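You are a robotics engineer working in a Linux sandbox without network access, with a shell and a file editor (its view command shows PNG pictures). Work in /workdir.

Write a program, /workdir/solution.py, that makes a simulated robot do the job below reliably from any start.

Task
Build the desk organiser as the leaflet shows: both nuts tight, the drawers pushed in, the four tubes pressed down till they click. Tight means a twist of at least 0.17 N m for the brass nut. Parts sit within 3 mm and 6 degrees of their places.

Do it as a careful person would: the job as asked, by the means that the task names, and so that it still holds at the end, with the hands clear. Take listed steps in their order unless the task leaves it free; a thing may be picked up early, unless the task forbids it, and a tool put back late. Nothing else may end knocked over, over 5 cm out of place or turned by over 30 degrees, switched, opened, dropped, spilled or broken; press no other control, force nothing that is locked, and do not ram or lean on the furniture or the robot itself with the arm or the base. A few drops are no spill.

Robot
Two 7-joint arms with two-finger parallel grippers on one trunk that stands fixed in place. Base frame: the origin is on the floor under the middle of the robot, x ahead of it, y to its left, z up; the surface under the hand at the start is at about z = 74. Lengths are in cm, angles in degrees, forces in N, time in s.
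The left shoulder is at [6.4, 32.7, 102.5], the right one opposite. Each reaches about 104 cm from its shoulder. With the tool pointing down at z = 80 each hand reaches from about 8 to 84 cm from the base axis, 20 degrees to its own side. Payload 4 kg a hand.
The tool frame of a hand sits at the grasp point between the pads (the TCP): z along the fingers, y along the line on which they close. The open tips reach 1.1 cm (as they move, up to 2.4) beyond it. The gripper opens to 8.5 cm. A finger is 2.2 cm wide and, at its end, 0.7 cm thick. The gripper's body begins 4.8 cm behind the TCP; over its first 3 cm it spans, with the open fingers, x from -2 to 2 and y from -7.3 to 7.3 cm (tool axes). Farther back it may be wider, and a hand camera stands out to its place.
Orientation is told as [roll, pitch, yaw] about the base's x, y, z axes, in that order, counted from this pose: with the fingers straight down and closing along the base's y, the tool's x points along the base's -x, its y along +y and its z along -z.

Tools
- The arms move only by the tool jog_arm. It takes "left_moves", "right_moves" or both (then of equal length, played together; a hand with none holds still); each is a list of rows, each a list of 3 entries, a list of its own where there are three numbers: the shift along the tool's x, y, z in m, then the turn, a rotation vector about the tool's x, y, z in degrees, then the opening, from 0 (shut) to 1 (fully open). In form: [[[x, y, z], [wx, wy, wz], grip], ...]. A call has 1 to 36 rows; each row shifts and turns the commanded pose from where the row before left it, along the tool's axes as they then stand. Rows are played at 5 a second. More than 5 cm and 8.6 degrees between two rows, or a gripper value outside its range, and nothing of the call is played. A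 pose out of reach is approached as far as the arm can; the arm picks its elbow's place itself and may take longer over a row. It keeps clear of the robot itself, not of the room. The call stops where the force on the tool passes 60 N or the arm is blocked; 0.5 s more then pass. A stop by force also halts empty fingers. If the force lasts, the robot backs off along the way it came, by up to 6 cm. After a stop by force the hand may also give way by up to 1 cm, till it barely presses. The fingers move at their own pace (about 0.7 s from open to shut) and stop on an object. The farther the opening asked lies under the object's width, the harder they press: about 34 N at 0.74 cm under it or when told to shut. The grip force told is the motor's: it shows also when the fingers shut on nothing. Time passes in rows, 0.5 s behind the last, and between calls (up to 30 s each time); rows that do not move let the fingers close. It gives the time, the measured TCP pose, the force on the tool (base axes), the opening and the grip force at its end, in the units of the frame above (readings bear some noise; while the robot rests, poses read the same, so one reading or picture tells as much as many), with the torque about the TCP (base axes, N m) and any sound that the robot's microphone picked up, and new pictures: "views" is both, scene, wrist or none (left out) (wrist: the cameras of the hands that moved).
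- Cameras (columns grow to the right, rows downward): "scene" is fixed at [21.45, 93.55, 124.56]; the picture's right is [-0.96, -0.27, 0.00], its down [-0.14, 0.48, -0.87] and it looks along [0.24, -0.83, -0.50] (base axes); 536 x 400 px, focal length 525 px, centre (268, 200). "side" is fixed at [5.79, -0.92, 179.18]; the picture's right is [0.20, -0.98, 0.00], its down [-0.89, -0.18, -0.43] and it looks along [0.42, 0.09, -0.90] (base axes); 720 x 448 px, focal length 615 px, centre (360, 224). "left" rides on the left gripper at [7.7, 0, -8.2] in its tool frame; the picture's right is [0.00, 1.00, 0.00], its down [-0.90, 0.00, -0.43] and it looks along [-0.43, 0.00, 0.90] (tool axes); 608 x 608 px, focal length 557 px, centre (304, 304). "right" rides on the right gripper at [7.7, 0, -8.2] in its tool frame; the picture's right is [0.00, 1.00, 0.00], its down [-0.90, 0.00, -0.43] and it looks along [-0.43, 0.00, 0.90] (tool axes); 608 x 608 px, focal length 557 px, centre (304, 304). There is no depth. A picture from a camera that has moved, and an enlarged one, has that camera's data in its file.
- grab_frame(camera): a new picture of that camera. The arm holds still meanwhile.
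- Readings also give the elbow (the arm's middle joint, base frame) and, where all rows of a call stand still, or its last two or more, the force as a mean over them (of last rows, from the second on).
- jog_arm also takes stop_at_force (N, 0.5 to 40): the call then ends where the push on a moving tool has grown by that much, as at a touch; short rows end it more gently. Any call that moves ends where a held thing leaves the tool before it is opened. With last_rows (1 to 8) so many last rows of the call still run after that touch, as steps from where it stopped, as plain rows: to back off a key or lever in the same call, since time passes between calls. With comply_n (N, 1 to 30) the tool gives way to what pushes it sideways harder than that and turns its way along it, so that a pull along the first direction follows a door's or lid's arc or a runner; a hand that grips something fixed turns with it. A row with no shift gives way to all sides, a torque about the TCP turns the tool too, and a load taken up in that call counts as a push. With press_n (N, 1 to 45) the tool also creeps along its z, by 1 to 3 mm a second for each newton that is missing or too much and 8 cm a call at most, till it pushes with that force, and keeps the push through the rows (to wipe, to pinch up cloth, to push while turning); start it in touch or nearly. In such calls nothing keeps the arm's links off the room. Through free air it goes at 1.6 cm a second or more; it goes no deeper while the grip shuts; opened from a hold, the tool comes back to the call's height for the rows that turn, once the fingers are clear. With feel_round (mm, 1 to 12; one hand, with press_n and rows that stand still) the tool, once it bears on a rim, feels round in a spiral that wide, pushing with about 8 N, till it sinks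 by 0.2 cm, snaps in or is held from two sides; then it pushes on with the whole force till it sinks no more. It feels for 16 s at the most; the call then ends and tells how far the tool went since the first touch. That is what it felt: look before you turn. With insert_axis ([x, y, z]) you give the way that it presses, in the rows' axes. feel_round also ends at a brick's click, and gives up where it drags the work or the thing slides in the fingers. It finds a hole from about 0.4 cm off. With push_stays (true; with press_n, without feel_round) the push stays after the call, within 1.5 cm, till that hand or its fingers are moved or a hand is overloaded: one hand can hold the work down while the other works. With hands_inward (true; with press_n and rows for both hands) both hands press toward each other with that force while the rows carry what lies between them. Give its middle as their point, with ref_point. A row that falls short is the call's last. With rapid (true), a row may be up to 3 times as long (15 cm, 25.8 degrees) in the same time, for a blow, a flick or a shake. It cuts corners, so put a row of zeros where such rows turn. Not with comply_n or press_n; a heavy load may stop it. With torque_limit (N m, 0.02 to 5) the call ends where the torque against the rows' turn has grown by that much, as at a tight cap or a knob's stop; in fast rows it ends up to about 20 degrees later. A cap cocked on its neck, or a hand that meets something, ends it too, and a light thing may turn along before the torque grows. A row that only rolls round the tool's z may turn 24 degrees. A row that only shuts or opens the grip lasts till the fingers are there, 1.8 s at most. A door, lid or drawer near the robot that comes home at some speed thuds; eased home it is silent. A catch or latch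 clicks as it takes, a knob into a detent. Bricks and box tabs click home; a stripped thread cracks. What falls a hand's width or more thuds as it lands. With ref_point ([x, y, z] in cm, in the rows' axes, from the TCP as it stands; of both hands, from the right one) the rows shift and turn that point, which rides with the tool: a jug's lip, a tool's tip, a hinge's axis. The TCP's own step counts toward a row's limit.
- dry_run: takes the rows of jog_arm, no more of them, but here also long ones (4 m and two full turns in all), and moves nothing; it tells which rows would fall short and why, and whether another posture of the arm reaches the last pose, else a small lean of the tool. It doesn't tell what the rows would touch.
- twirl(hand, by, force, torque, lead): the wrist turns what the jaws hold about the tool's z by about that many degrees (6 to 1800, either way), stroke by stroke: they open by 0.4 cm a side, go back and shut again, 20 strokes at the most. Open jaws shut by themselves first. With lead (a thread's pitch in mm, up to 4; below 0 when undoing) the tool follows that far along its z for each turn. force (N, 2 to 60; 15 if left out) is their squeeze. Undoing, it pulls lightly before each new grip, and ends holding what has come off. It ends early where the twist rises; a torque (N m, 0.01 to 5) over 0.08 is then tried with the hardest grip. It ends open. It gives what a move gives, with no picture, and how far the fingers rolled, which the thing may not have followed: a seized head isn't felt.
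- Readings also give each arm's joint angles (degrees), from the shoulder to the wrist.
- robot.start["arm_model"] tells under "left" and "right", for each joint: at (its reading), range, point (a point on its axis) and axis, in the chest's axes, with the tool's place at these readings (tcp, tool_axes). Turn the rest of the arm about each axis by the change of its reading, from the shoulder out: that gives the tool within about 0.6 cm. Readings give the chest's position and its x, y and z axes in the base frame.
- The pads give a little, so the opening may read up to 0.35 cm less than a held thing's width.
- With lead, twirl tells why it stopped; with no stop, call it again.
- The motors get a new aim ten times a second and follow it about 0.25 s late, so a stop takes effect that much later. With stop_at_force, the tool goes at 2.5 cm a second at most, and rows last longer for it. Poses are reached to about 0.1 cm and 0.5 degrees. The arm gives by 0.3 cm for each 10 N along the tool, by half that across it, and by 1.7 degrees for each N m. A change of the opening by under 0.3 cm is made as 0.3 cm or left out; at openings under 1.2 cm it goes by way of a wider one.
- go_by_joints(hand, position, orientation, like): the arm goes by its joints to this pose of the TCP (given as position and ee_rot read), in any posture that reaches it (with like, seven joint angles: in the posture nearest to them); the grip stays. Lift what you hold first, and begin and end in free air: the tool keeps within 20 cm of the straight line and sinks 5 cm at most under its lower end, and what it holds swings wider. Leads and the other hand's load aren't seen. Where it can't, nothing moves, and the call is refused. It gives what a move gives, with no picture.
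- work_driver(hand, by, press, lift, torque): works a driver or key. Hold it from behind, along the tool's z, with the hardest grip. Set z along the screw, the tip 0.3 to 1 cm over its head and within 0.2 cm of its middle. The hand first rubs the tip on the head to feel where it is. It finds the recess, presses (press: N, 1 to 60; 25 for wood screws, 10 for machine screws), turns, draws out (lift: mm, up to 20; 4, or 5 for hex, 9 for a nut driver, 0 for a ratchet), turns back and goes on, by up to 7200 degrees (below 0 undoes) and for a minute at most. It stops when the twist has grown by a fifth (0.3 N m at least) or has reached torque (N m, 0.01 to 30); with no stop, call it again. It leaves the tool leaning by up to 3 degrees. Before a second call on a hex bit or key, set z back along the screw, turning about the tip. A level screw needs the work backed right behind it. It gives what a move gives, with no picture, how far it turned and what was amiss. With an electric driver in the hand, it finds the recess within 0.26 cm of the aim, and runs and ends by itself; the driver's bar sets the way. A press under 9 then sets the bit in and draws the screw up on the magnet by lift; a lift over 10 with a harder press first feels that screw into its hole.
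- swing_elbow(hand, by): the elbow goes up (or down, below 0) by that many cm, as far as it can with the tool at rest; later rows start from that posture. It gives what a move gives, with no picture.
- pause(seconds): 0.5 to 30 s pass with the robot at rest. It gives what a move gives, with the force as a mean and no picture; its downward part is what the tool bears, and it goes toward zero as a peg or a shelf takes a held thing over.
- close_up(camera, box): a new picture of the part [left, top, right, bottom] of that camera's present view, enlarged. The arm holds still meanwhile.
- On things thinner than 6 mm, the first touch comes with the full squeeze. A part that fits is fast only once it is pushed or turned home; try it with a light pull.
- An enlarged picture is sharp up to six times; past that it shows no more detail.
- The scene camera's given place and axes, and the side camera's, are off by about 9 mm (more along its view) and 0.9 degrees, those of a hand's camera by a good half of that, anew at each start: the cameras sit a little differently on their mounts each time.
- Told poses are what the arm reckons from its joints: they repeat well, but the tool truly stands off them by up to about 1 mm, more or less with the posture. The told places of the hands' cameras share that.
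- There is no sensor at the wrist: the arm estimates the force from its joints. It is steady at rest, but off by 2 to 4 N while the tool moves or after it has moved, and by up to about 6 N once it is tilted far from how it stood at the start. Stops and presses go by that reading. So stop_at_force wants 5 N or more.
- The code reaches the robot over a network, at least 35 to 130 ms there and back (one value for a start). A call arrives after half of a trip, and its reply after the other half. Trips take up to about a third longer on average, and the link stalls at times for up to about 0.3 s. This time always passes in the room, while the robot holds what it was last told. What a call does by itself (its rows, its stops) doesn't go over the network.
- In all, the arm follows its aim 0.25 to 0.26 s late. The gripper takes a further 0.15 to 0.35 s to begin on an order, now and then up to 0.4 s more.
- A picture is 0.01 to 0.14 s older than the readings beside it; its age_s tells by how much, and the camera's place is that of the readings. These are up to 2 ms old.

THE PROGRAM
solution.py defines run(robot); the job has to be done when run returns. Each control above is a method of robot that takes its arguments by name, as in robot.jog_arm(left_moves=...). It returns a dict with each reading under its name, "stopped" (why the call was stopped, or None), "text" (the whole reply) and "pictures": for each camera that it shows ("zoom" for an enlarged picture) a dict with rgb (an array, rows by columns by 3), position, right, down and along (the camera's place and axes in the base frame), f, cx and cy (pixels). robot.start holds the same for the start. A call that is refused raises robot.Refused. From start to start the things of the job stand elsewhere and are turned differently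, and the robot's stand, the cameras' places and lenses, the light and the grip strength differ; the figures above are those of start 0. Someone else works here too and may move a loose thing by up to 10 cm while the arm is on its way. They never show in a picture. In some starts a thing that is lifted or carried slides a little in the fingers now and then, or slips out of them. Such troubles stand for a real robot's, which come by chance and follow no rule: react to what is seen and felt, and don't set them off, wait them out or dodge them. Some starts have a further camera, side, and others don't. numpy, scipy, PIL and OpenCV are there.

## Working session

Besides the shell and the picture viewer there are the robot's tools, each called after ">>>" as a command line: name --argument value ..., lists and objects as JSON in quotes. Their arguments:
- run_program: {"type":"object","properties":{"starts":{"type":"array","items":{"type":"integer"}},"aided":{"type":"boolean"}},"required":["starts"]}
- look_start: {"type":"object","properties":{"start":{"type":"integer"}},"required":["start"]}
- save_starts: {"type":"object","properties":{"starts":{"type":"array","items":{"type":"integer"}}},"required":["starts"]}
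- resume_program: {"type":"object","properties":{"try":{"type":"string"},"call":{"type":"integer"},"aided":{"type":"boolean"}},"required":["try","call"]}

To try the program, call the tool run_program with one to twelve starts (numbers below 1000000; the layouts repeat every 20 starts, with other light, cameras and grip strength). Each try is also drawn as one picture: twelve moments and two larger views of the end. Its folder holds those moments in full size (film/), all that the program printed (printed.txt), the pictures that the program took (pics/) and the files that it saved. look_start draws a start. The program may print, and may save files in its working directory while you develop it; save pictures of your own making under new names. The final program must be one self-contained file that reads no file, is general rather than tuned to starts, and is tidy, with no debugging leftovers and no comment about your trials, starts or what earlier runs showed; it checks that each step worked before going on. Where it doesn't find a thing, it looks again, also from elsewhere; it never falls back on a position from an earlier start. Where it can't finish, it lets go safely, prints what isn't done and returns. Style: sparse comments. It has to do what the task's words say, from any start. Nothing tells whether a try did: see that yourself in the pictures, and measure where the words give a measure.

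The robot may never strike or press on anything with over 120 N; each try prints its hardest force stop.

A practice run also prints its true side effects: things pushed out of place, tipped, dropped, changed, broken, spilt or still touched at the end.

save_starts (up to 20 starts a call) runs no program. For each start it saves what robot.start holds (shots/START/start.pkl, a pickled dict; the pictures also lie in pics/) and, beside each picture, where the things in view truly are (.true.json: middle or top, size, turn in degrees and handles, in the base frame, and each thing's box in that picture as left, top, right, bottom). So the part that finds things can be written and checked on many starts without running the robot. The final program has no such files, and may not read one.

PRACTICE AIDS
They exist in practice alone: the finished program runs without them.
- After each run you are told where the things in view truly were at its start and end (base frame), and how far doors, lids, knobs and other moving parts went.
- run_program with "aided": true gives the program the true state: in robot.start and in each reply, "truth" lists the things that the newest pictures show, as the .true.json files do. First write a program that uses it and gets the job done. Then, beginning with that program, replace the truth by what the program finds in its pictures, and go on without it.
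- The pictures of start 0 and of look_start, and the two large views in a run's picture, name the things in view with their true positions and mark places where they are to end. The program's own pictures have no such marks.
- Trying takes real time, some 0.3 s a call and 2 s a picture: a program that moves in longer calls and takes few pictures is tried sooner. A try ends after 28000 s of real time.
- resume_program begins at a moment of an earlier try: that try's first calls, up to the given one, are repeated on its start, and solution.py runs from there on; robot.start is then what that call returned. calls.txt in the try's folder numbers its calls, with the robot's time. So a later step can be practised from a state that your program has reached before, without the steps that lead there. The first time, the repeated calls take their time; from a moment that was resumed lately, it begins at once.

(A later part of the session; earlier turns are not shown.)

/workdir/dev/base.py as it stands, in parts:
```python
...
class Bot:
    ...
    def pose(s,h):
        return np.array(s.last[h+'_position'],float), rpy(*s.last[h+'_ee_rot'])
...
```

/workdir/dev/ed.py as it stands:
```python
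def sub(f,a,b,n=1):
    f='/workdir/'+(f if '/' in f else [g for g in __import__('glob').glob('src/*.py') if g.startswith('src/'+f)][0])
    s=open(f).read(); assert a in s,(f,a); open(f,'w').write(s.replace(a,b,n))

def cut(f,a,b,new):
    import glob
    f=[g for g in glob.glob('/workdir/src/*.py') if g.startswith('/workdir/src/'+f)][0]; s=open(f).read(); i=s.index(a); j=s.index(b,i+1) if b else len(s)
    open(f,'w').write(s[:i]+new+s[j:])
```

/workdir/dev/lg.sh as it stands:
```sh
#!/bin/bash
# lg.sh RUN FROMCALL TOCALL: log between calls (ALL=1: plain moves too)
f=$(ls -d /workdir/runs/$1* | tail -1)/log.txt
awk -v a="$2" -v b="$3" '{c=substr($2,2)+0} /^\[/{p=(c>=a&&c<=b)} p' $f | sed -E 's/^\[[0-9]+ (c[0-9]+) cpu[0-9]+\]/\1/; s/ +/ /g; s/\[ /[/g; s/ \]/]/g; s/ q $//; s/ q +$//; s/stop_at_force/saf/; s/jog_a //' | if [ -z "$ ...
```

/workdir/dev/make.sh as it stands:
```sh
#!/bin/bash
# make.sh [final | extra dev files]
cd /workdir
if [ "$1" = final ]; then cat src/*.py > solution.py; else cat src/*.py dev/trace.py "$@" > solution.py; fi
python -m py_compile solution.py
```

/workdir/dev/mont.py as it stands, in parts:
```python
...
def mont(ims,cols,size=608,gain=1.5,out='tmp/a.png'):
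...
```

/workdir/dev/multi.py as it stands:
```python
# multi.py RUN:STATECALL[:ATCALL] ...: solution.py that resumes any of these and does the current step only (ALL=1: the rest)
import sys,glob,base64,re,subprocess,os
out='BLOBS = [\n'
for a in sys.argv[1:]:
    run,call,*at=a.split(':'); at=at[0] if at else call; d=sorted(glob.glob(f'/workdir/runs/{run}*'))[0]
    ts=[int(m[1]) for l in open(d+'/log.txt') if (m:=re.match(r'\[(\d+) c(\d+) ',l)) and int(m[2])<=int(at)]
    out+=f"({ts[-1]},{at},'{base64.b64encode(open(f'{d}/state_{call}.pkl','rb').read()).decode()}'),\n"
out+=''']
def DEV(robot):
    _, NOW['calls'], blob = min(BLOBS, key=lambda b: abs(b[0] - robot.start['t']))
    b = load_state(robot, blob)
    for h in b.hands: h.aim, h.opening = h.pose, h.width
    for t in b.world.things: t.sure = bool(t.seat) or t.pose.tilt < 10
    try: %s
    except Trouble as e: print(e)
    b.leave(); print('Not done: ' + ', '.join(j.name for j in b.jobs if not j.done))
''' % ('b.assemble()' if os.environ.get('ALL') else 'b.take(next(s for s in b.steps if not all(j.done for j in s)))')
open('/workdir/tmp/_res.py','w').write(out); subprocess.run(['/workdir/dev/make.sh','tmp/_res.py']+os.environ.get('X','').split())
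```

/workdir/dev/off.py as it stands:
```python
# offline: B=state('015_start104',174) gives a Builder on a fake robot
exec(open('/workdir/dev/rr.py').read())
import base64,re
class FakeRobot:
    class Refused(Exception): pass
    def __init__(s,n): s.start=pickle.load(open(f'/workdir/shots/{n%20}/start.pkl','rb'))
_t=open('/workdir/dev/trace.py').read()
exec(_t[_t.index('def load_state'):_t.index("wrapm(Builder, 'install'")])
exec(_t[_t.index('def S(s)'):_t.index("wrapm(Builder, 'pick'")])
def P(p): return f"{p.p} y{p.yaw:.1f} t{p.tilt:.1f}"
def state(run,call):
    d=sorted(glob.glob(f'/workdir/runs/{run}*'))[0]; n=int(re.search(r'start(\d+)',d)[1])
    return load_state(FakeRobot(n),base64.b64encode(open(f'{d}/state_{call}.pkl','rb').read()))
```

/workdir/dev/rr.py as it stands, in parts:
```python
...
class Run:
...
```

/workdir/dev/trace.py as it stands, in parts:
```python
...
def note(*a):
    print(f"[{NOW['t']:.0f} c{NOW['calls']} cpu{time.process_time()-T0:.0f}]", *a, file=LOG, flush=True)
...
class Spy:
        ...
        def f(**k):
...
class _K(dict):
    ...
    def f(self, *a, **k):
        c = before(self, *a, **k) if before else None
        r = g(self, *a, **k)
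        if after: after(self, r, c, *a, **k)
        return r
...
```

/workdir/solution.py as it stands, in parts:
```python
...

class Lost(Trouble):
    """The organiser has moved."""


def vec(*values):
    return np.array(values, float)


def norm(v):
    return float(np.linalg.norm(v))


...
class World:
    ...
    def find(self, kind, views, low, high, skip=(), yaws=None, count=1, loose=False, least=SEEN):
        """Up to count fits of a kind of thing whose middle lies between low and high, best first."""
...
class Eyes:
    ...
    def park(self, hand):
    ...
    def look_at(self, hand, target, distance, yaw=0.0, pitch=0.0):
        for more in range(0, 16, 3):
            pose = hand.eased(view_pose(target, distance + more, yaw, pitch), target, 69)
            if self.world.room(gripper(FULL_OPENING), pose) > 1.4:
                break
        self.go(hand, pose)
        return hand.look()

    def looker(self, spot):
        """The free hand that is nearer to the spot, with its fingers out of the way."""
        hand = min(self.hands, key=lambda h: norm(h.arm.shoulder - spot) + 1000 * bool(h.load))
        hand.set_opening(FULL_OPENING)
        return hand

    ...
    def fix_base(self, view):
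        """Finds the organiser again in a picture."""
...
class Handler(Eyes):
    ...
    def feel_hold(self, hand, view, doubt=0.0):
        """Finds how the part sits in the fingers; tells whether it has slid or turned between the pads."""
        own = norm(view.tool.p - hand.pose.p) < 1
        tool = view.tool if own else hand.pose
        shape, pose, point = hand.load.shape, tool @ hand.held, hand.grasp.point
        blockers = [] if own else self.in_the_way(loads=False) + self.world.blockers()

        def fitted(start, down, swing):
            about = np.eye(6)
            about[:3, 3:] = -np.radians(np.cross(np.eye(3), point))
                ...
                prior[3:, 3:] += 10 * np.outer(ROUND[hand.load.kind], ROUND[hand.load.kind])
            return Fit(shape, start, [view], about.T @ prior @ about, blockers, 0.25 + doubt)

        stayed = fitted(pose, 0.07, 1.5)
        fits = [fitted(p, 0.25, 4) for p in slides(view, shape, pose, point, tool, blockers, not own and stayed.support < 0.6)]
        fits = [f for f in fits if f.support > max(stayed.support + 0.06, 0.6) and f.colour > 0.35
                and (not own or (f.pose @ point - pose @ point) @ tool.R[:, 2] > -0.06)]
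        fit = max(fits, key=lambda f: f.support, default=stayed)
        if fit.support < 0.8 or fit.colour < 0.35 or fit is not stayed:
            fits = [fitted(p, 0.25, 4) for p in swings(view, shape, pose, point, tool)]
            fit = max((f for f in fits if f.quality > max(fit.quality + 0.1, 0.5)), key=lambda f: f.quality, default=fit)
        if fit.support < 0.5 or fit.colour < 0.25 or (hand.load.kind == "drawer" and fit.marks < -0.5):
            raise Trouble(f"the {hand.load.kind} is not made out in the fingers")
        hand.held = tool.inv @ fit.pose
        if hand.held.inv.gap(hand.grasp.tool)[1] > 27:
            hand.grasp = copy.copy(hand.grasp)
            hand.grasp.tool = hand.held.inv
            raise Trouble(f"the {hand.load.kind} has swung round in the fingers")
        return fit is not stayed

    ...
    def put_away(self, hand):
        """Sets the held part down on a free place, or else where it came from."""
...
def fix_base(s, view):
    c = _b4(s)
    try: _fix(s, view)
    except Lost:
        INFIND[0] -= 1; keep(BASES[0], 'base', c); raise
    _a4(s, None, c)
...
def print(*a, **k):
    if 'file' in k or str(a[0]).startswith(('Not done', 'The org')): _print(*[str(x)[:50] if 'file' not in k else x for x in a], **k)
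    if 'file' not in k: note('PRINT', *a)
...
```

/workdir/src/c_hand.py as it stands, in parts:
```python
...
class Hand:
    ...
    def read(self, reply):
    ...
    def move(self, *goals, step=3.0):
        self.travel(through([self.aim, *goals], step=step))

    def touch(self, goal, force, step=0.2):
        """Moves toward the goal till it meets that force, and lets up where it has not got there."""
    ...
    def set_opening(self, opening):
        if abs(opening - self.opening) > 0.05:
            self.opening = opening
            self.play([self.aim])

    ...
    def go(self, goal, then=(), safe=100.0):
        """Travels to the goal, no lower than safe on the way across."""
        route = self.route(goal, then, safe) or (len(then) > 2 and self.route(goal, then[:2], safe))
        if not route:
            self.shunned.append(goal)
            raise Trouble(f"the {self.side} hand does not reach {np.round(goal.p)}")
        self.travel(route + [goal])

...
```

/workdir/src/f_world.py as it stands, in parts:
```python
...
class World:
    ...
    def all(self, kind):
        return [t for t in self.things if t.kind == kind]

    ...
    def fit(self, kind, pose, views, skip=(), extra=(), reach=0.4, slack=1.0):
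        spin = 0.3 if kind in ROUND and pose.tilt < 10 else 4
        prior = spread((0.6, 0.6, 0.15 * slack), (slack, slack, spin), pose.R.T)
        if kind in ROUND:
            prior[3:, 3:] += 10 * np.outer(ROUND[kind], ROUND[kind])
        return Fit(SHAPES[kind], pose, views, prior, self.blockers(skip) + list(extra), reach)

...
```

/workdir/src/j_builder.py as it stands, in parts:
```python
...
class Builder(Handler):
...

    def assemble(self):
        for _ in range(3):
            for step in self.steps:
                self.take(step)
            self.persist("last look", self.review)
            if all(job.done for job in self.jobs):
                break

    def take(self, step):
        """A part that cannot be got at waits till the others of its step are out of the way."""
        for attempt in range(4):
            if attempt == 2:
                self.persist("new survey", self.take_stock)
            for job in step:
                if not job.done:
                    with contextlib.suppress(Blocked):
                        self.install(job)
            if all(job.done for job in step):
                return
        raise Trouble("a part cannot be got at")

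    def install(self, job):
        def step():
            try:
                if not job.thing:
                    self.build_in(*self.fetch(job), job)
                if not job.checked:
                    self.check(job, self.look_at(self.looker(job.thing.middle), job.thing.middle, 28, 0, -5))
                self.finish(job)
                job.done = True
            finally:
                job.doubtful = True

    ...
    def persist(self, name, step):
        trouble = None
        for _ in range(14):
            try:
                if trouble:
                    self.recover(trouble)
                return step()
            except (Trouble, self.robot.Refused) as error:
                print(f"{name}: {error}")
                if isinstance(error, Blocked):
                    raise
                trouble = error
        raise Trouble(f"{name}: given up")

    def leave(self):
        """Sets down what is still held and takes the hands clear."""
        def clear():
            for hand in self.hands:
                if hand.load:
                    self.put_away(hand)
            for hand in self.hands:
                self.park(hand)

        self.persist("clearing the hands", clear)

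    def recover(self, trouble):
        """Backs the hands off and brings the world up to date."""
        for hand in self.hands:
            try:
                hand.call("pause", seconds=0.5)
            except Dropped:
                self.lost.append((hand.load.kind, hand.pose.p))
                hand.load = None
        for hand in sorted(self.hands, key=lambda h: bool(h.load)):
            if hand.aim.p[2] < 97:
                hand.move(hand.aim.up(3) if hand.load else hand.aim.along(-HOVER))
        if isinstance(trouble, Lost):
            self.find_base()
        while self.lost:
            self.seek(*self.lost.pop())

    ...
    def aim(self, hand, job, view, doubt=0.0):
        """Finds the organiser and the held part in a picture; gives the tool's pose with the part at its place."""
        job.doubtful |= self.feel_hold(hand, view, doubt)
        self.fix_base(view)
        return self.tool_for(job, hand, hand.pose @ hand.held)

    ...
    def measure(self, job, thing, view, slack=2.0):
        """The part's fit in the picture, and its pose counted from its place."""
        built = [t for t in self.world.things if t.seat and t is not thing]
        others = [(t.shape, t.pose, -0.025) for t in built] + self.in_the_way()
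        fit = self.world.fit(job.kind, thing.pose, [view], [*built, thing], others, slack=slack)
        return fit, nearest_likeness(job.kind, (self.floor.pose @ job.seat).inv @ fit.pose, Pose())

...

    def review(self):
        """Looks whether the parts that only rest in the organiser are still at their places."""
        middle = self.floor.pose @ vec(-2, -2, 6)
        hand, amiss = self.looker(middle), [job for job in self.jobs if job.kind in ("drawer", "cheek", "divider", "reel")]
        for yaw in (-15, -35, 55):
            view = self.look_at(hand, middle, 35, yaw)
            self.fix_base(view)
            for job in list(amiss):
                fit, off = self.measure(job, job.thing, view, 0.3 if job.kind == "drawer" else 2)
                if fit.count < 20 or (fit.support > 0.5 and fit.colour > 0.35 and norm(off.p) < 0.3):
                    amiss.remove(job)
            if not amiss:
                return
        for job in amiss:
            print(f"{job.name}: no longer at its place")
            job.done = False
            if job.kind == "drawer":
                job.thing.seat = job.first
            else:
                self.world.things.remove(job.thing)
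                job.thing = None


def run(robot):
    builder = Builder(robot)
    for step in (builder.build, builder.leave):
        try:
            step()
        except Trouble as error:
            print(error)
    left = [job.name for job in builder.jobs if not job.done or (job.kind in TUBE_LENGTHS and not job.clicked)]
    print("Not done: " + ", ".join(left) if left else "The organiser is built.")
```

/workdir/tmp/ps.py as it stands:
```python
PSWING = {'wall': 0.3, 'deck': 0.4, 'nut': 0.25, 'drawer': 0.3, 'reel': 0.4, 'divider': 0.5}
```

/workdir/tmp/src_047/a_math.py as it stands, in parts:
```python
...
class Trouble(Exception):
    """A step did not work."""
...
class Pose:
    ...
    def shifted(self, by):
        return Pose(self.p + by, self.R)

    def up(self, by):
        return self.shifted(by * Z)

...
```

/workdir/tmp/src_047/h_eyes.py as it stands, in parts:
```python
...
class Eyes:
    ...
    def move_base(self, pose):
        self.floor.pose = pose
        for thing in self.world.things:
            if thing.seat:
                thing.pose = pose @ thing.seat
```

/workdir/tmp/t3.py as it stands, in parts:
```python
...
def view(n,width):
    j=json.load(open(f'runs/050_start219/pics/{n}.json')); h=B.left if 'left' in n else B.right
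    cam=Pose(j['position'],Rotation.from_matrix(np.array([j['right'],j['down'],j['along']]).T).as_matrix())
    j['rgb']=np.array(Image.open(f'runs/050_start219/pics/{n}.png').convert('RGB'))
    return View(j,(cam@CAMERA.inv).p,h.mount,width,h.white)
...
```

View /workdir/runs/052_start1043/film.png

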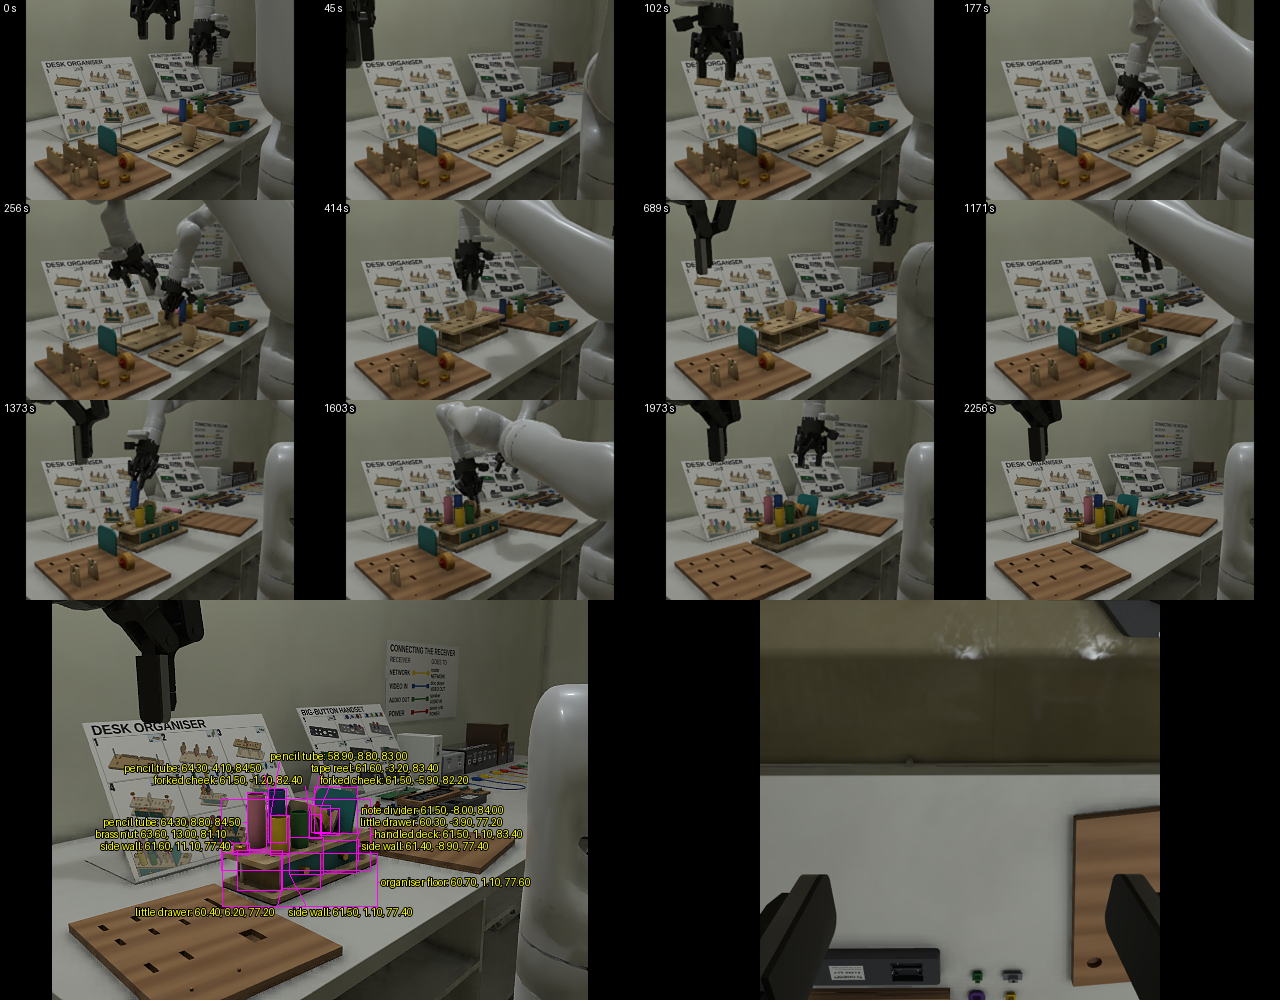

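```bash
cd /workdir && W=190 dev/lg.sh 052_start1043 855 878 | grep -vE " look " | head -40; grep -A1 -E "FIT.*(held|SLID) cheek" runs/052_start1043/log.txt runs/052_start1041/log.txt | grep -v "^--" | sed -E 's/runs.052_start//; s/.log.txt.//; s/cpu[0-9]+//' | cut -c1-200 | head -40
```

```text
c855 FIT 212 refit reel [137, 138] [47.91 24.96 76.91] y172.4 t0.0 q0.73 s0.89 c0.74 n258 d[-0.01 -0. -0.01 -0.01 0. 0.43]
c855 HARNESS swing reel -39
c858 ! l 6 {'saf': 8} [47.76 24.14 77.96] [0. -38.9 82.4] F [-0.8 -2. -2.3] w 6.2 0.1
c862 PLACE left tool [61.56 -3.08 84.86] yaw 90 tilt 0 pt [0. 0. 0.] w 4.8 cost 1.89
c865 FIT 213 held reel [139] [61.55 -3.06 87.26] y-179.9 t0.2 q0.50 s0.82 c0.56 n130 d[-0.01 -0.01 -0.01 0.04 0.02 0.06]
c865 in tool [-0.01 -0.01 1.37] [0. 0.04 -0.04] [0.82, 0.83, 0.82, 0.82, 0.8]
c865 FIT 214 base organiser [139] [61.62 1.15 74.] y-0.4 t0.1 q0.69 s0.81 c0.77 n531 d[0.05 0.03 -0.01 0.03 0.04 -0.27]
c865 goal [61.59 -3.08 84.87]
c869 ! l 13 {'saf': 6} [61.66 -3.09 86.14] [-0.2 0.1 89.6] F [-0.2 0.6 1.] w 4.77 27.7 q [23 61 -30 45 -153 -78 -134] ['stopped in row 7 (left hand): FORCE']
c869 WIGGLE 0.15 0.2
c871 ! l 7 {'saf': 6} [61.66 -2.96 85.2] [-0.2 -0.1 89.8] F [1. 0.7 -0.1] w 4.77 28.3 q ['stopped in row 7 (left hand): FORCE']
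c871 WIGGLE 0.25 0.2
c873 ! l 3 {'saf': 6} [61.65 -3.02 84.99] [-0.4 -0.1 89.7] F [0.1 3.3 4.9] w 4.77 27.6
c877 FIT 215 base organiser [140] [61.63 1.1 74.] y-0.4 t0.0 q0.25 s0.59 c0.39 n739 d[0.01 -0.05 0. -0.05 -0.02 -0.02]
c877 PRINT reel: the organiser is not where it was
c878 ! pause l 0 {'seconds': 0.5} [61.63 -3.16 91.52] [0. -0.1 89.7] F [0.6 -1.1 -0.1] w 6.23 0.1 q [24 60 -31 39 -153 -86 -133] 
1043[1528 c638 ]   FIT 165 SLID cheek [108] [63.25 -1.56 82.59] y-0.2 t23.2 q0.56 s0.84 c0.64 n59 d[  1.67   0.01  -0.53  -0.2  -23.58  -0.11]
1043[1528 c638 ]      in tool [-0.12  0.    2.52] [  0.07 -23.77  -0.  ] [0.7, 0.66, 0.75, 0.7, 0.78]
1043[1535 c642 ]   FIT 169 held cheek [109] [62.73 -2.24 82.46] y0.4 t13.0 q0.96 s0.98 c0.96 n217 d[ 0.03  0.02  0.02  0.03 -0.24 -0.01]
1043[1535 c642 ]      in tool [-0.13  0.02  2.5 ] [  0.04 -24.01   0.  ] [0.98, 0.97, 0.96, 0.58, 0.75]
1043[1580 c670 ]   FIT 170 held cheek [110] [62.74 -2.33 83.15] y0.5 t13.7 q0.72 s0.90 c0.77 n52 d[-0.02 -0.01  0.01  0.03 -0.07 -0.05]
1043[1580 c670 ]      in tool [-0.11  0.01  2.5 ] [ -0.03 -23.96  -0.03] [0.9, 0.9, 0.81, 0.73, 0.82]
1043[1586 c674 ]   FIT 174 held cheek [111] [62.73 -2.2  82.34] y0.4 t13.1 q0.97 s0.98 c0.95 n220 d[-0.04 -0.   -0.01  0.01 -0.09 -0.  ]
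1043[1586 c674 ]      in tool [-0.07  0.    2.53] [ -0.04 -24.05  -0.02] [0.98, 0.98, 0.97, 0.65, 0.56]
1043[1633 c702 ]   FIT 175 held cheek [112] [62.84 -2.24 83.18] y0.0 t13.7 q0.68 s0.88 c0.75 n53 d[ 0.03  0.03  0.02  0.22  0.2  -0.15]
1043[1633 c702 ]      in tool [-0.11  0.02  2.5 ] [ -0.37 -23.8    0.02] [0.88, 0.88, 0.68, 0.71, 0.7]
1043[1639 c706 ]   FIT 179 held cheek [113] [62.68 -2.15 82.36] y0.1 t12.9 q0.95 s0.97 c0.95 n216 d[ 0.05  0.02  0.05  0.03 -0.13 -0.01]
1043[1639 c706 ]      in tool [-0.13  0.04  2.44] [ -0.4  -23.93   0.02] [0.97, 0.98, 0.53, 0.97, 0.47]
1043[1688 c734 ]   FIT 180 held cheek [114] [46.81  0.83 78.15] y2.8 t34.8 q0.58 s0.80 c0.70 n57 d[-0.   -0.04  0.    0.07 -1.05  0.04]
1043[1688 c734 ]      in tool [-0.06 -0.    2.47] [ -0.5  -24.89   0.  ] [0.8, 0.82, 0.65, 0.73, 0.73]
1043[1781 c779 ]   FIT 190 held cheek [122] [45.13 -0.24 89.87] y-0.1 t44.7 q0.95 s0.96 c0.97 n257 d[ 0.   -0.03  0.09  0.27 -0.04 -0.16]
1043[1781 c779 ]      in tool [0.09 0.   2.06] [-0.09  0.32 -0.07] [0.97, 0.96, 0.7, 0.66, 0.58]
1043[1803 c798 ]   FIT 192 SLID cheek [126] [62.02 -1.58 81.67] y-0.4 t7.2 q0.75 s0.77 c0.94 n173 d[ 0.42 -0.   -1.54 -0.24 -7.   -0.1 ]
1043[1803 c798 ]      in tool [-0.01  0.    2.71] [0.19 0.41 0.1 ] [0.78, 0.77, 0.67, 0.71, 0.77]
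1043[1813 c803 ]   FIT 196 held cheek [127] [61.63 -1.64 82.48] y-0.4 t0.3 q0.95 s0.97 c0.95 n224 d[0.03 0.02 0.05 0.04 0.22 0.  ]
1043[1813 c803 ]      in tool [-0.05  0.02  2.66] [0.15 0.63 0.1 ] [0.97, 0.97, 0.65, 0.76, 0.46]
1043[1844 c824 ]   FIT 201 held cheek [131] [61.64 -4.44 83.28] y-0.3 t0.4 q0.76 s0.92 c0.76 n133 d[ 0.02 -0.   -0.01  0.02 -0.12 -0.01]
1043[1844 c824 ]      in tool [-0.05 -0.    1.66] [-0.06 -0.03  0.03] [0.92, 0.81, 0.79, 0.79, 0.85]
1041[1439 c613 ]   FIT 160 held cheek [112] [60.81 -4.14 83.12] y-3.3 t0.6 q0.39 s0.84 c0.44 n110 d[ 0.09  0.02  0.02  0.42 -0.24 -0.04]
1041[1439 c613 ]      in tool [-0.08 -0.    2.07] [-0.36 -0.24  0.02] [0.84, 0.66, 0.65, 0.75, 0.71]
1041[1473 c632 ]   FIT 162 SLID cheek [113] [61.98 -4.26 83.17] y-3.0 t21.4 q0.59 s0.83 c0.68 n71 d[  1.24   0.01  -0.07  -0.05 -21.48   0.08]
1041[1473 c632 ]      in tool [-0.08  0.01  2.38] [ -0.28 -21.8   -0.06] [0.55, 0.62, 0.64, 0.72, 0.85]
1041[1495 c646 ]   FIT 166 held cheek [115] [45.54  0.75 78.18] y-1.8 t20.3 q0.50 s0.91 c0.54 n48 d[-0.   -0.01  0.    0.06 -0.3  -0.04]
1041[1495 c646 ]      in tool [0.01 0.   1.96] [-0.05 -0.33  0.  ] [0.91, 0.93, 0.69, 0.59, 0.81]
1041[1533 c669 ]   FIT 170 held cheek [120] [45.08  2.28 89.65] y-179.9 t44.8 q0.96 s0.98 c0.97 n258 d[ 0.01 -0.02 -0.    0.31 -0.07 -0.07]
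1041[1533 c669 ]      in tool [-0.01 -0.    2.14] [ 0.03  0.39 -0.04] [0.98, 0.98, 0.76, 0.76, 0.64]
1041[1572 c690 ]   FIT 172 held cheek [124] [60.69 -4.24 83.26] y-3.2 t0.1 q0.89 s0.95 c0.87 n117 d[-0.04  0.01  0.01  0.05  0.04 -0.08]
1041[1572 c690 ]      in tool [0.07 0.   2.1 ] [-0.03  0.18  0.01] [0.95, 0.89, 0.95, 0.87, 0.88]
1041[1582 c695 ]   FIT 176 held cheek [125] [60.92 -4.28 82.44] y-3.1 t0.1 q0.80 s0.83 c0.95 n103 d[-0.02 -0.03  0.04  0.    0.06  0.  ]
1041[1582 c695 ]      in tool [ 0.09 -0.03  2.06] [-0.04  0.23  0.01] [0.83, 0.8, 0.66, 0.6, 0.63]
1041[1622 c718 ]   FIT 181 held cheek [129] [60.71 -7.   83.14] y-3.2 t0.4 q0.76 s0.97 c0.72 n113 d[ 0.   -0.01 -0.01 -0.17 -0.17 -0.06]
1041[1622 c718 ]      in tool [-0.   -0.01  1.73] [ 0.18 -0.08 -0.03] [0.97, 0.92, 0.91, 0.93, 0.92]
```

```bash
cd /workdir && cat > tmp/t5.py <<'EOF'
exec(open('dev/off.py').read())
R=Run('052_start1043'); R2=Run('052_start1041'); R3=Run('052_start1042')
i=[k for k,f in enumerate(R3.t['fits']) if f['kind']=='reel' and f['tag']=='held'][-1]
mont([R.fit(213,crop=False,up=1),R3.fit(i,crop=False,up=1),R2.fit(160,crop=False,up=1),R2.fit(162,crop=False,up=1),R.fit(215,crop=False,up=1),('141',R.view(141).rgb)],3,500)
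EOF
python tmp/t5.py
```

```text
(no output)
```

View /workdir/tmp/a.png

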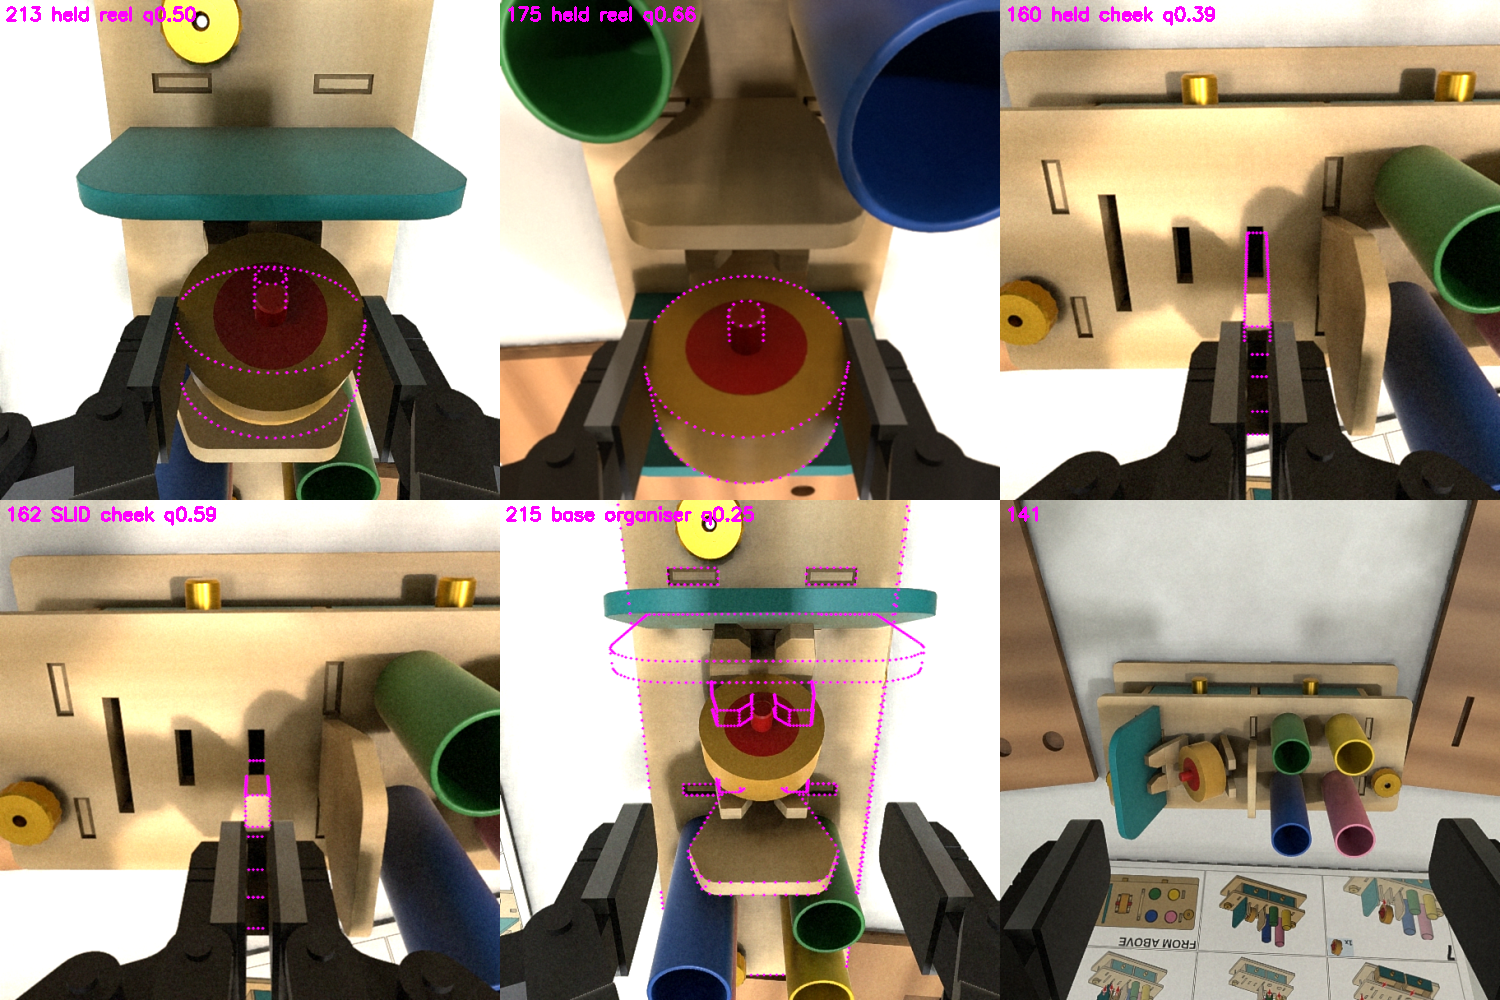

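```bash
cd /workdir && cat > tmp/e1.py <<'EOF'
exec(open('dev/ed.py').read())
sub('a','''class Lost(Trouble):''','''class Undone(Trouble):
    """A part that was built in has left its place."""


class Lost(Trouble):''')
sub('i','''tells whether it has slid or turned between the pads."""''','''tells whether it has moved between the pads or shows poorly."""''')
sub('i','''        if fit.support < 0.8 or fit.colour < 0.35 or fit is not stayed:
''','''        doubtful = fit is not stayed or fit.quality < 0.72
        if doubtful:
''')
sub('i','''hand.grasp.tool)[1] > 27:''','''hand.grasp.tool)[1] > 9:''')
sub('i','''has swung round in the fingers")
        return fit is not stayed''','''has turned in the fingers")
        return doubtful''')
cut('j','    def assemble(self):','    def take(','''    def assemble(self):
        for _ in range(4):
            with contextlib.suppress(Undone):
                for step in self.steps:
                    self.take(step)
                return self.persist("last look", self.review)

''')
sub('j','''            try:
                if not job.thing:
''','''            try:
                if job.doubtful and any(j.done and j.kind == "cheek" for j in self.jobs):
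                    self.review()
                if not job.thing:
''')
sub('j','isinstance(error, Blocked)','isinstance(error, (Blocked, Undone))')
cut('j','    def leave(self):','    def recover(','''    def empty_hands(self):
        for hand in self.hands:
            if hand.load:
                self.put_away(hand)

    def leave(self):
        """Sets down what is still held and takes the hands clear."""
        def clear():
            self.empty_hands()
            for hand in self.hands:
                self.park(hand)

        self.persist("clearing the hands", clear)

''')
cut('j','    def review(self):','def run(','''    def review(self):
        """Looks whether the parts that only rest in the organiser are still at their places."""
        middle = self.floor.pose @ vec(-2, -2, 6)
        resting = [job for job in self.jobs if job.thing and job.kind in ("drawer", "cheek", "divider", "reel")]
        hand, amiss = self.looker(middle), list(resting)
        for yaw in (-15, -35, 55):
            view = self.look_at(hand, middle, 35, yaw)
            self.fix_base(view)
            for job in list(amiss):
                fit, off = self.measure(job, job.thing, view, 0.3 if job.kind == "drawer" else 2)
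                if fit.count < 20 or (fit.support > 0.5 and fit.colour > 0.35 and norm(off.p) < 0.3 and off.tilt < 6):
                    amiss.remove(job)
            if not amiss:
                return
        if any(job.kind == "cheek" for job in amiss):
            amiss += [job for job in resting if job.kind == "reel" and job not in amiss]
        self.empty_hands()
        for job in amiss:
            job.done = False
            if job.kind == "drawer":
                job.thing.seat = job.first
            else:
                job.thing.seat, job.thing.sure, job.thing = None, False, None
        raise Undone("out of place: " + ", ".join(job.name for job in amiss))


''')
EOF
python tmp/e1.py && sed -i 's/resting = \[job for job in self.jobs if job.thing/placed = [job for job in self.jobs if job.thing/; s/self.looker(middle), list(resting)/self.looker(middle), list(placed)/; s/for job in resting if job.kind == "reel"/for job in placed if job.kind == "reel"/' src/j_builder.py && cat > tmp/t2.py <<'EOF'
import glob,re,collections
import numpy as np
o=collections.defaultdict(list)
for d in glob.glob('runs/04[078]_*')+glob.glob('runs/039_*')+glob.glob('runs/05[12]_*'):
    t=open(d+'/log.txt').read(); i=t.rfind('JOB reel')
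    if i<0: continue
    t=t[i:]; j=t.find('fit drawer')
    if j<0: continue
    for m in re.finditer(r'off (?:\w+ )?(\w+) \[(.*?)\] \[(.*?)\]',t[j-10:]): o[m[1]].append((np.linalg.norm(np.array(m[2].split(),float)),np.linalg.norm(np.array(m[3].split(),float)[:2])))
for k,v in o.items(): print(k,len(v),np.sort(np.array(v),0)[-4:].T.round(2).tolist())
EOF
python tmp/t2.py; ALL=1 python dev/multi.py 052_start1043:$(ls runs/052_start1043/state_* | sed -E 's/.*state_([0-9]+).*/\1/' | sort -n | tail -1):877; grep -n "def DEV" -A8 solution.py | cut -c1-160
```

```text
drawer 80 [[0.11, 0.12, 0.12, 0.12], [0.04, 0.04, 0.04, 0.04]]
cheek 80 [[0.09, 0.09, 0.09, 0.09], [0.47, 0.49, 0.59, 0.6]]
divider 40 [[0.19, 0.19, 0.19, 0.2], [0.53, 0.64, 0.74, 0.81]]
reel 40 [[0.19, 0.21, 0.22, 0.25], [0.64, 0.72, 0.85, 0.98]]
2720:def DEV(robot):
2721-    _, NOW['calls'], blob = min(BLOBS, key=lambda b: abs(b[0] - robot.start['t']))
2722-    b = load_state(robot, blob)
2723-    for h in b.hands: h.aim, h.opening = h.pose, h.width
2724-    for t in b.world.things: t.sure = bool(t.seat) or t.pose.tilt < 10
2725-    try: b.assemble()
2726-    except Trouble as e: print(e)
2727-    b.leave(); print('Not done: ' + ', '.join(j.name for j in b.jobs if not j.done))
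```

```bash
cd /workdir && cat > tmp/x.py <<'EOF'
_ls = load_state
def load_state(robot, blob):
    b = _ls(robot, blob); job = b.jobs[-1]
    job.thing = b.world.all('reel')[0]; job.thing.seat = job.first; job.doubtful = True; b.move_base(b.floor.pose)
    return b
EOF
X=tmp/x.py ALL=1 python dev/multi.py 052_start1043:$(ls runs/052_start1043/state_* | sed -E 's/.*state_([0-9]+).*/\1/' | sort -n | tail -1):877
```

```text
(no output)
```

>>> resume_program --try "runs/052_start1043" --call 877 --aided true

```text
start 1043: the program ran to its end; ended at 2302 s after 160 calls; force stops 0; side effects: none; picture: runs/053_start1043/film.png
truly, at the start (base frame, cm): organiser floor middle [60.6, 1.0, 77.6], turned -90.0 degrees; handled deck middle [45.0, 1.0, 77.9], turned -90.0 degrees; side wall middle [61.9, 36.8, 77.4], turned -97.0 degrees; side wall middle [61.3, 32.4, 77.4], turned -97.0 degrees; side wall middle [60.8, 27.9, 77.4], turned -97.0 degrees; little drawer middle [42.2, -23.7, 77.2], turned -116.0 degrees; little drawer middle [54.3, -37.3, 77.2], turned -37.0 degrees; forked cheek middle [50.5, 38.2, 77.1], turned -97.0 degrees; forked cheek middle [49.9, 33.8, 77.1], turned -97.0 degrees; tape reel middle [47.8, 24.9, 76.9], turned -97.0 degrees; note divider middle [60.0, 21.4, 78.6], turned -97.0 degrees; brass nut middle [44.7, 34.6, 76.0], turned -154.0 degrees; brass nut middle [43.0, 29.9, 76.0], turned -109.0 degrees; pencil tube middle [75.9, -29.6, 75.5], turned 96.0 degrees; pencil tube middle [62.3, -19.4, 79.4], turned 97.0 degrees; pencil tube middle [63.0, -24.9, 77.9], turned 97.0 degrees
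truly, at the end (base frame, cm): organiser floor middle [60.5, 1.5, 77.6], turned -91.0 degrees; handled deck middle [61.4, 1.5, 83.4], turned -91.0 degrees; side wall middle [61.5, 11.5, 77.4], turned 89.0 degrees; side wall middle [61.4, 1.5, 77.4], turned -91.0 degrees; side wall middle [61.2, -8.5, 77.4], turned -91.0 degrees; little drawer middle [60.3, 6.6, 77.2], turned -91.0 degrees; little drawer middle [60.1, -3.5, 77.2], turned -91.0 degrees; forked cheek middle [61.5, -1.4, 80.7], turned -16.0 degrees; forked cheek middle [49.9, 33.7, 77.1], turned -97.0 degrees; tape reel middle [61.4, -4.5, 83.5], turned -100.0 degrees; note divider middle [61.3, -3.2, 81.3], turned -87.0 degrees; brass nut middle [63.2, -10.4, 81.1], turned -98.0 degrees; brass nut middle [63.5, 13.3, 81.1], turned -164.0 degrees; pencil tube middle [75.8, -29.5, 75.5], turned 96.0 degrees; pencil tube middle [62.3, 9.1, 81.9], turned 31.0 degrees; pencil tube middle [58.7, 9.2, 83.0], turned 96.0 degrees
Not done: reel
```

```bash
cd /workdir && grep -E "HARNESS|PRINT|WIGGLE|SETDOWN|JOB|DRAG" runs/053_start1043/log.txt | sed -E 's/^\[[0-9]+ (c[0-9]+) cpu[0-9]+\] +/\1 /; s/SETDOWN.*/SETDOWN/; s/PRINT //; s/ in the fingers//' | tr '\n' ';' | cut -c1-1500; cat > dev/late.py <<'EOF'

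# ---- practice harness: troubles over the organiser in the last steps ----
LATE = {'mode': None, 'used': False}
_build_in = Builder.build_in
def build_in(self, hand, place, job):
    LATE['mode'] = LATE['mode'] or MODES[int(round(self.robot.start['left_position'][0] * 100 + hand.white[0] * 7)) % len(MODES)]
    name, how = LATE['mode']
    if job.name == name and not LATE['used']:
        LATE['used'] = True; rng = np.random.default_rng(int(time.time()))
        off = vec(rng.uniform(-1, 1), rng.uniform(-2.0, 1.5) + (2.5 if name == 'divider' else 1.5 if name == 'outer cheek' else 0), 0)
        note(' HARNESS late', name, how, off)
        tool = place.tool.shifted(self.floor.pose.R @ off)
        self.go(hand, tool.up(7))
        if how == 'drop':
            load, hand.load = hand.load, None
            hand.set_opening(hand.grasp.opening); hand.load = load; hand.set_opening(0)
        else:
            hand.touch(tool.up(1), 6)
            hand.touch(hand.aim.shifted(self.floor.pose.R @ vec(0, rng.choice((-1.3, 1.3)), 0)), 5)
            hand.move(hand.aim.up(5)); raise Trouble('harness push')
    return _build_in(self, hand, place, job)
Builder.build_in = build_in
EOF
echo "MODES = [('reel','drop'),('reel','push'),('divider','drop'),('outer cheek','drop')]" >> tmp/ps.py; sed -i "s/^PSWING.*/PSWING = {'wall': 0.3, 'deck': 0.3, 'nut': 0.25, 'drawer': 0.2, 'reel': 0.7, 'divider': 0.4, 'cheek': 0.4, 'green': 0.15, 'blue': 0.15, 'pink': 0.15, 'yellow': 0.15}/" tmp/ps.py; dev/make.sh tmp/ps.py dev/swing.py dev/late.py
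```

```text
c877 === JOB reel;c885 reel: the organiser is not where it was;c900 reel: the organiser is not to be seen;c907 reel: the organiser is not where it was;c922 reel: the organiser is not to be seen;c929 reel: the organiser is not where it was;c945 reel: the organiser is not to be seen;c952 reel: the organiser is not where it was;c967 reel: the organiser is not to be seen;c974 reel: the organiser is not where it was;c990 reel: the organiser is not to be seen;c997 reel: the organiser is not where it was;c1012 reel: the organiser is not to be seen;c1019 reel: the organiser is not where it was;c1035 reel: the organiser is not to be seen;c1035 reel: given up;c1037 Not done: reel;
```

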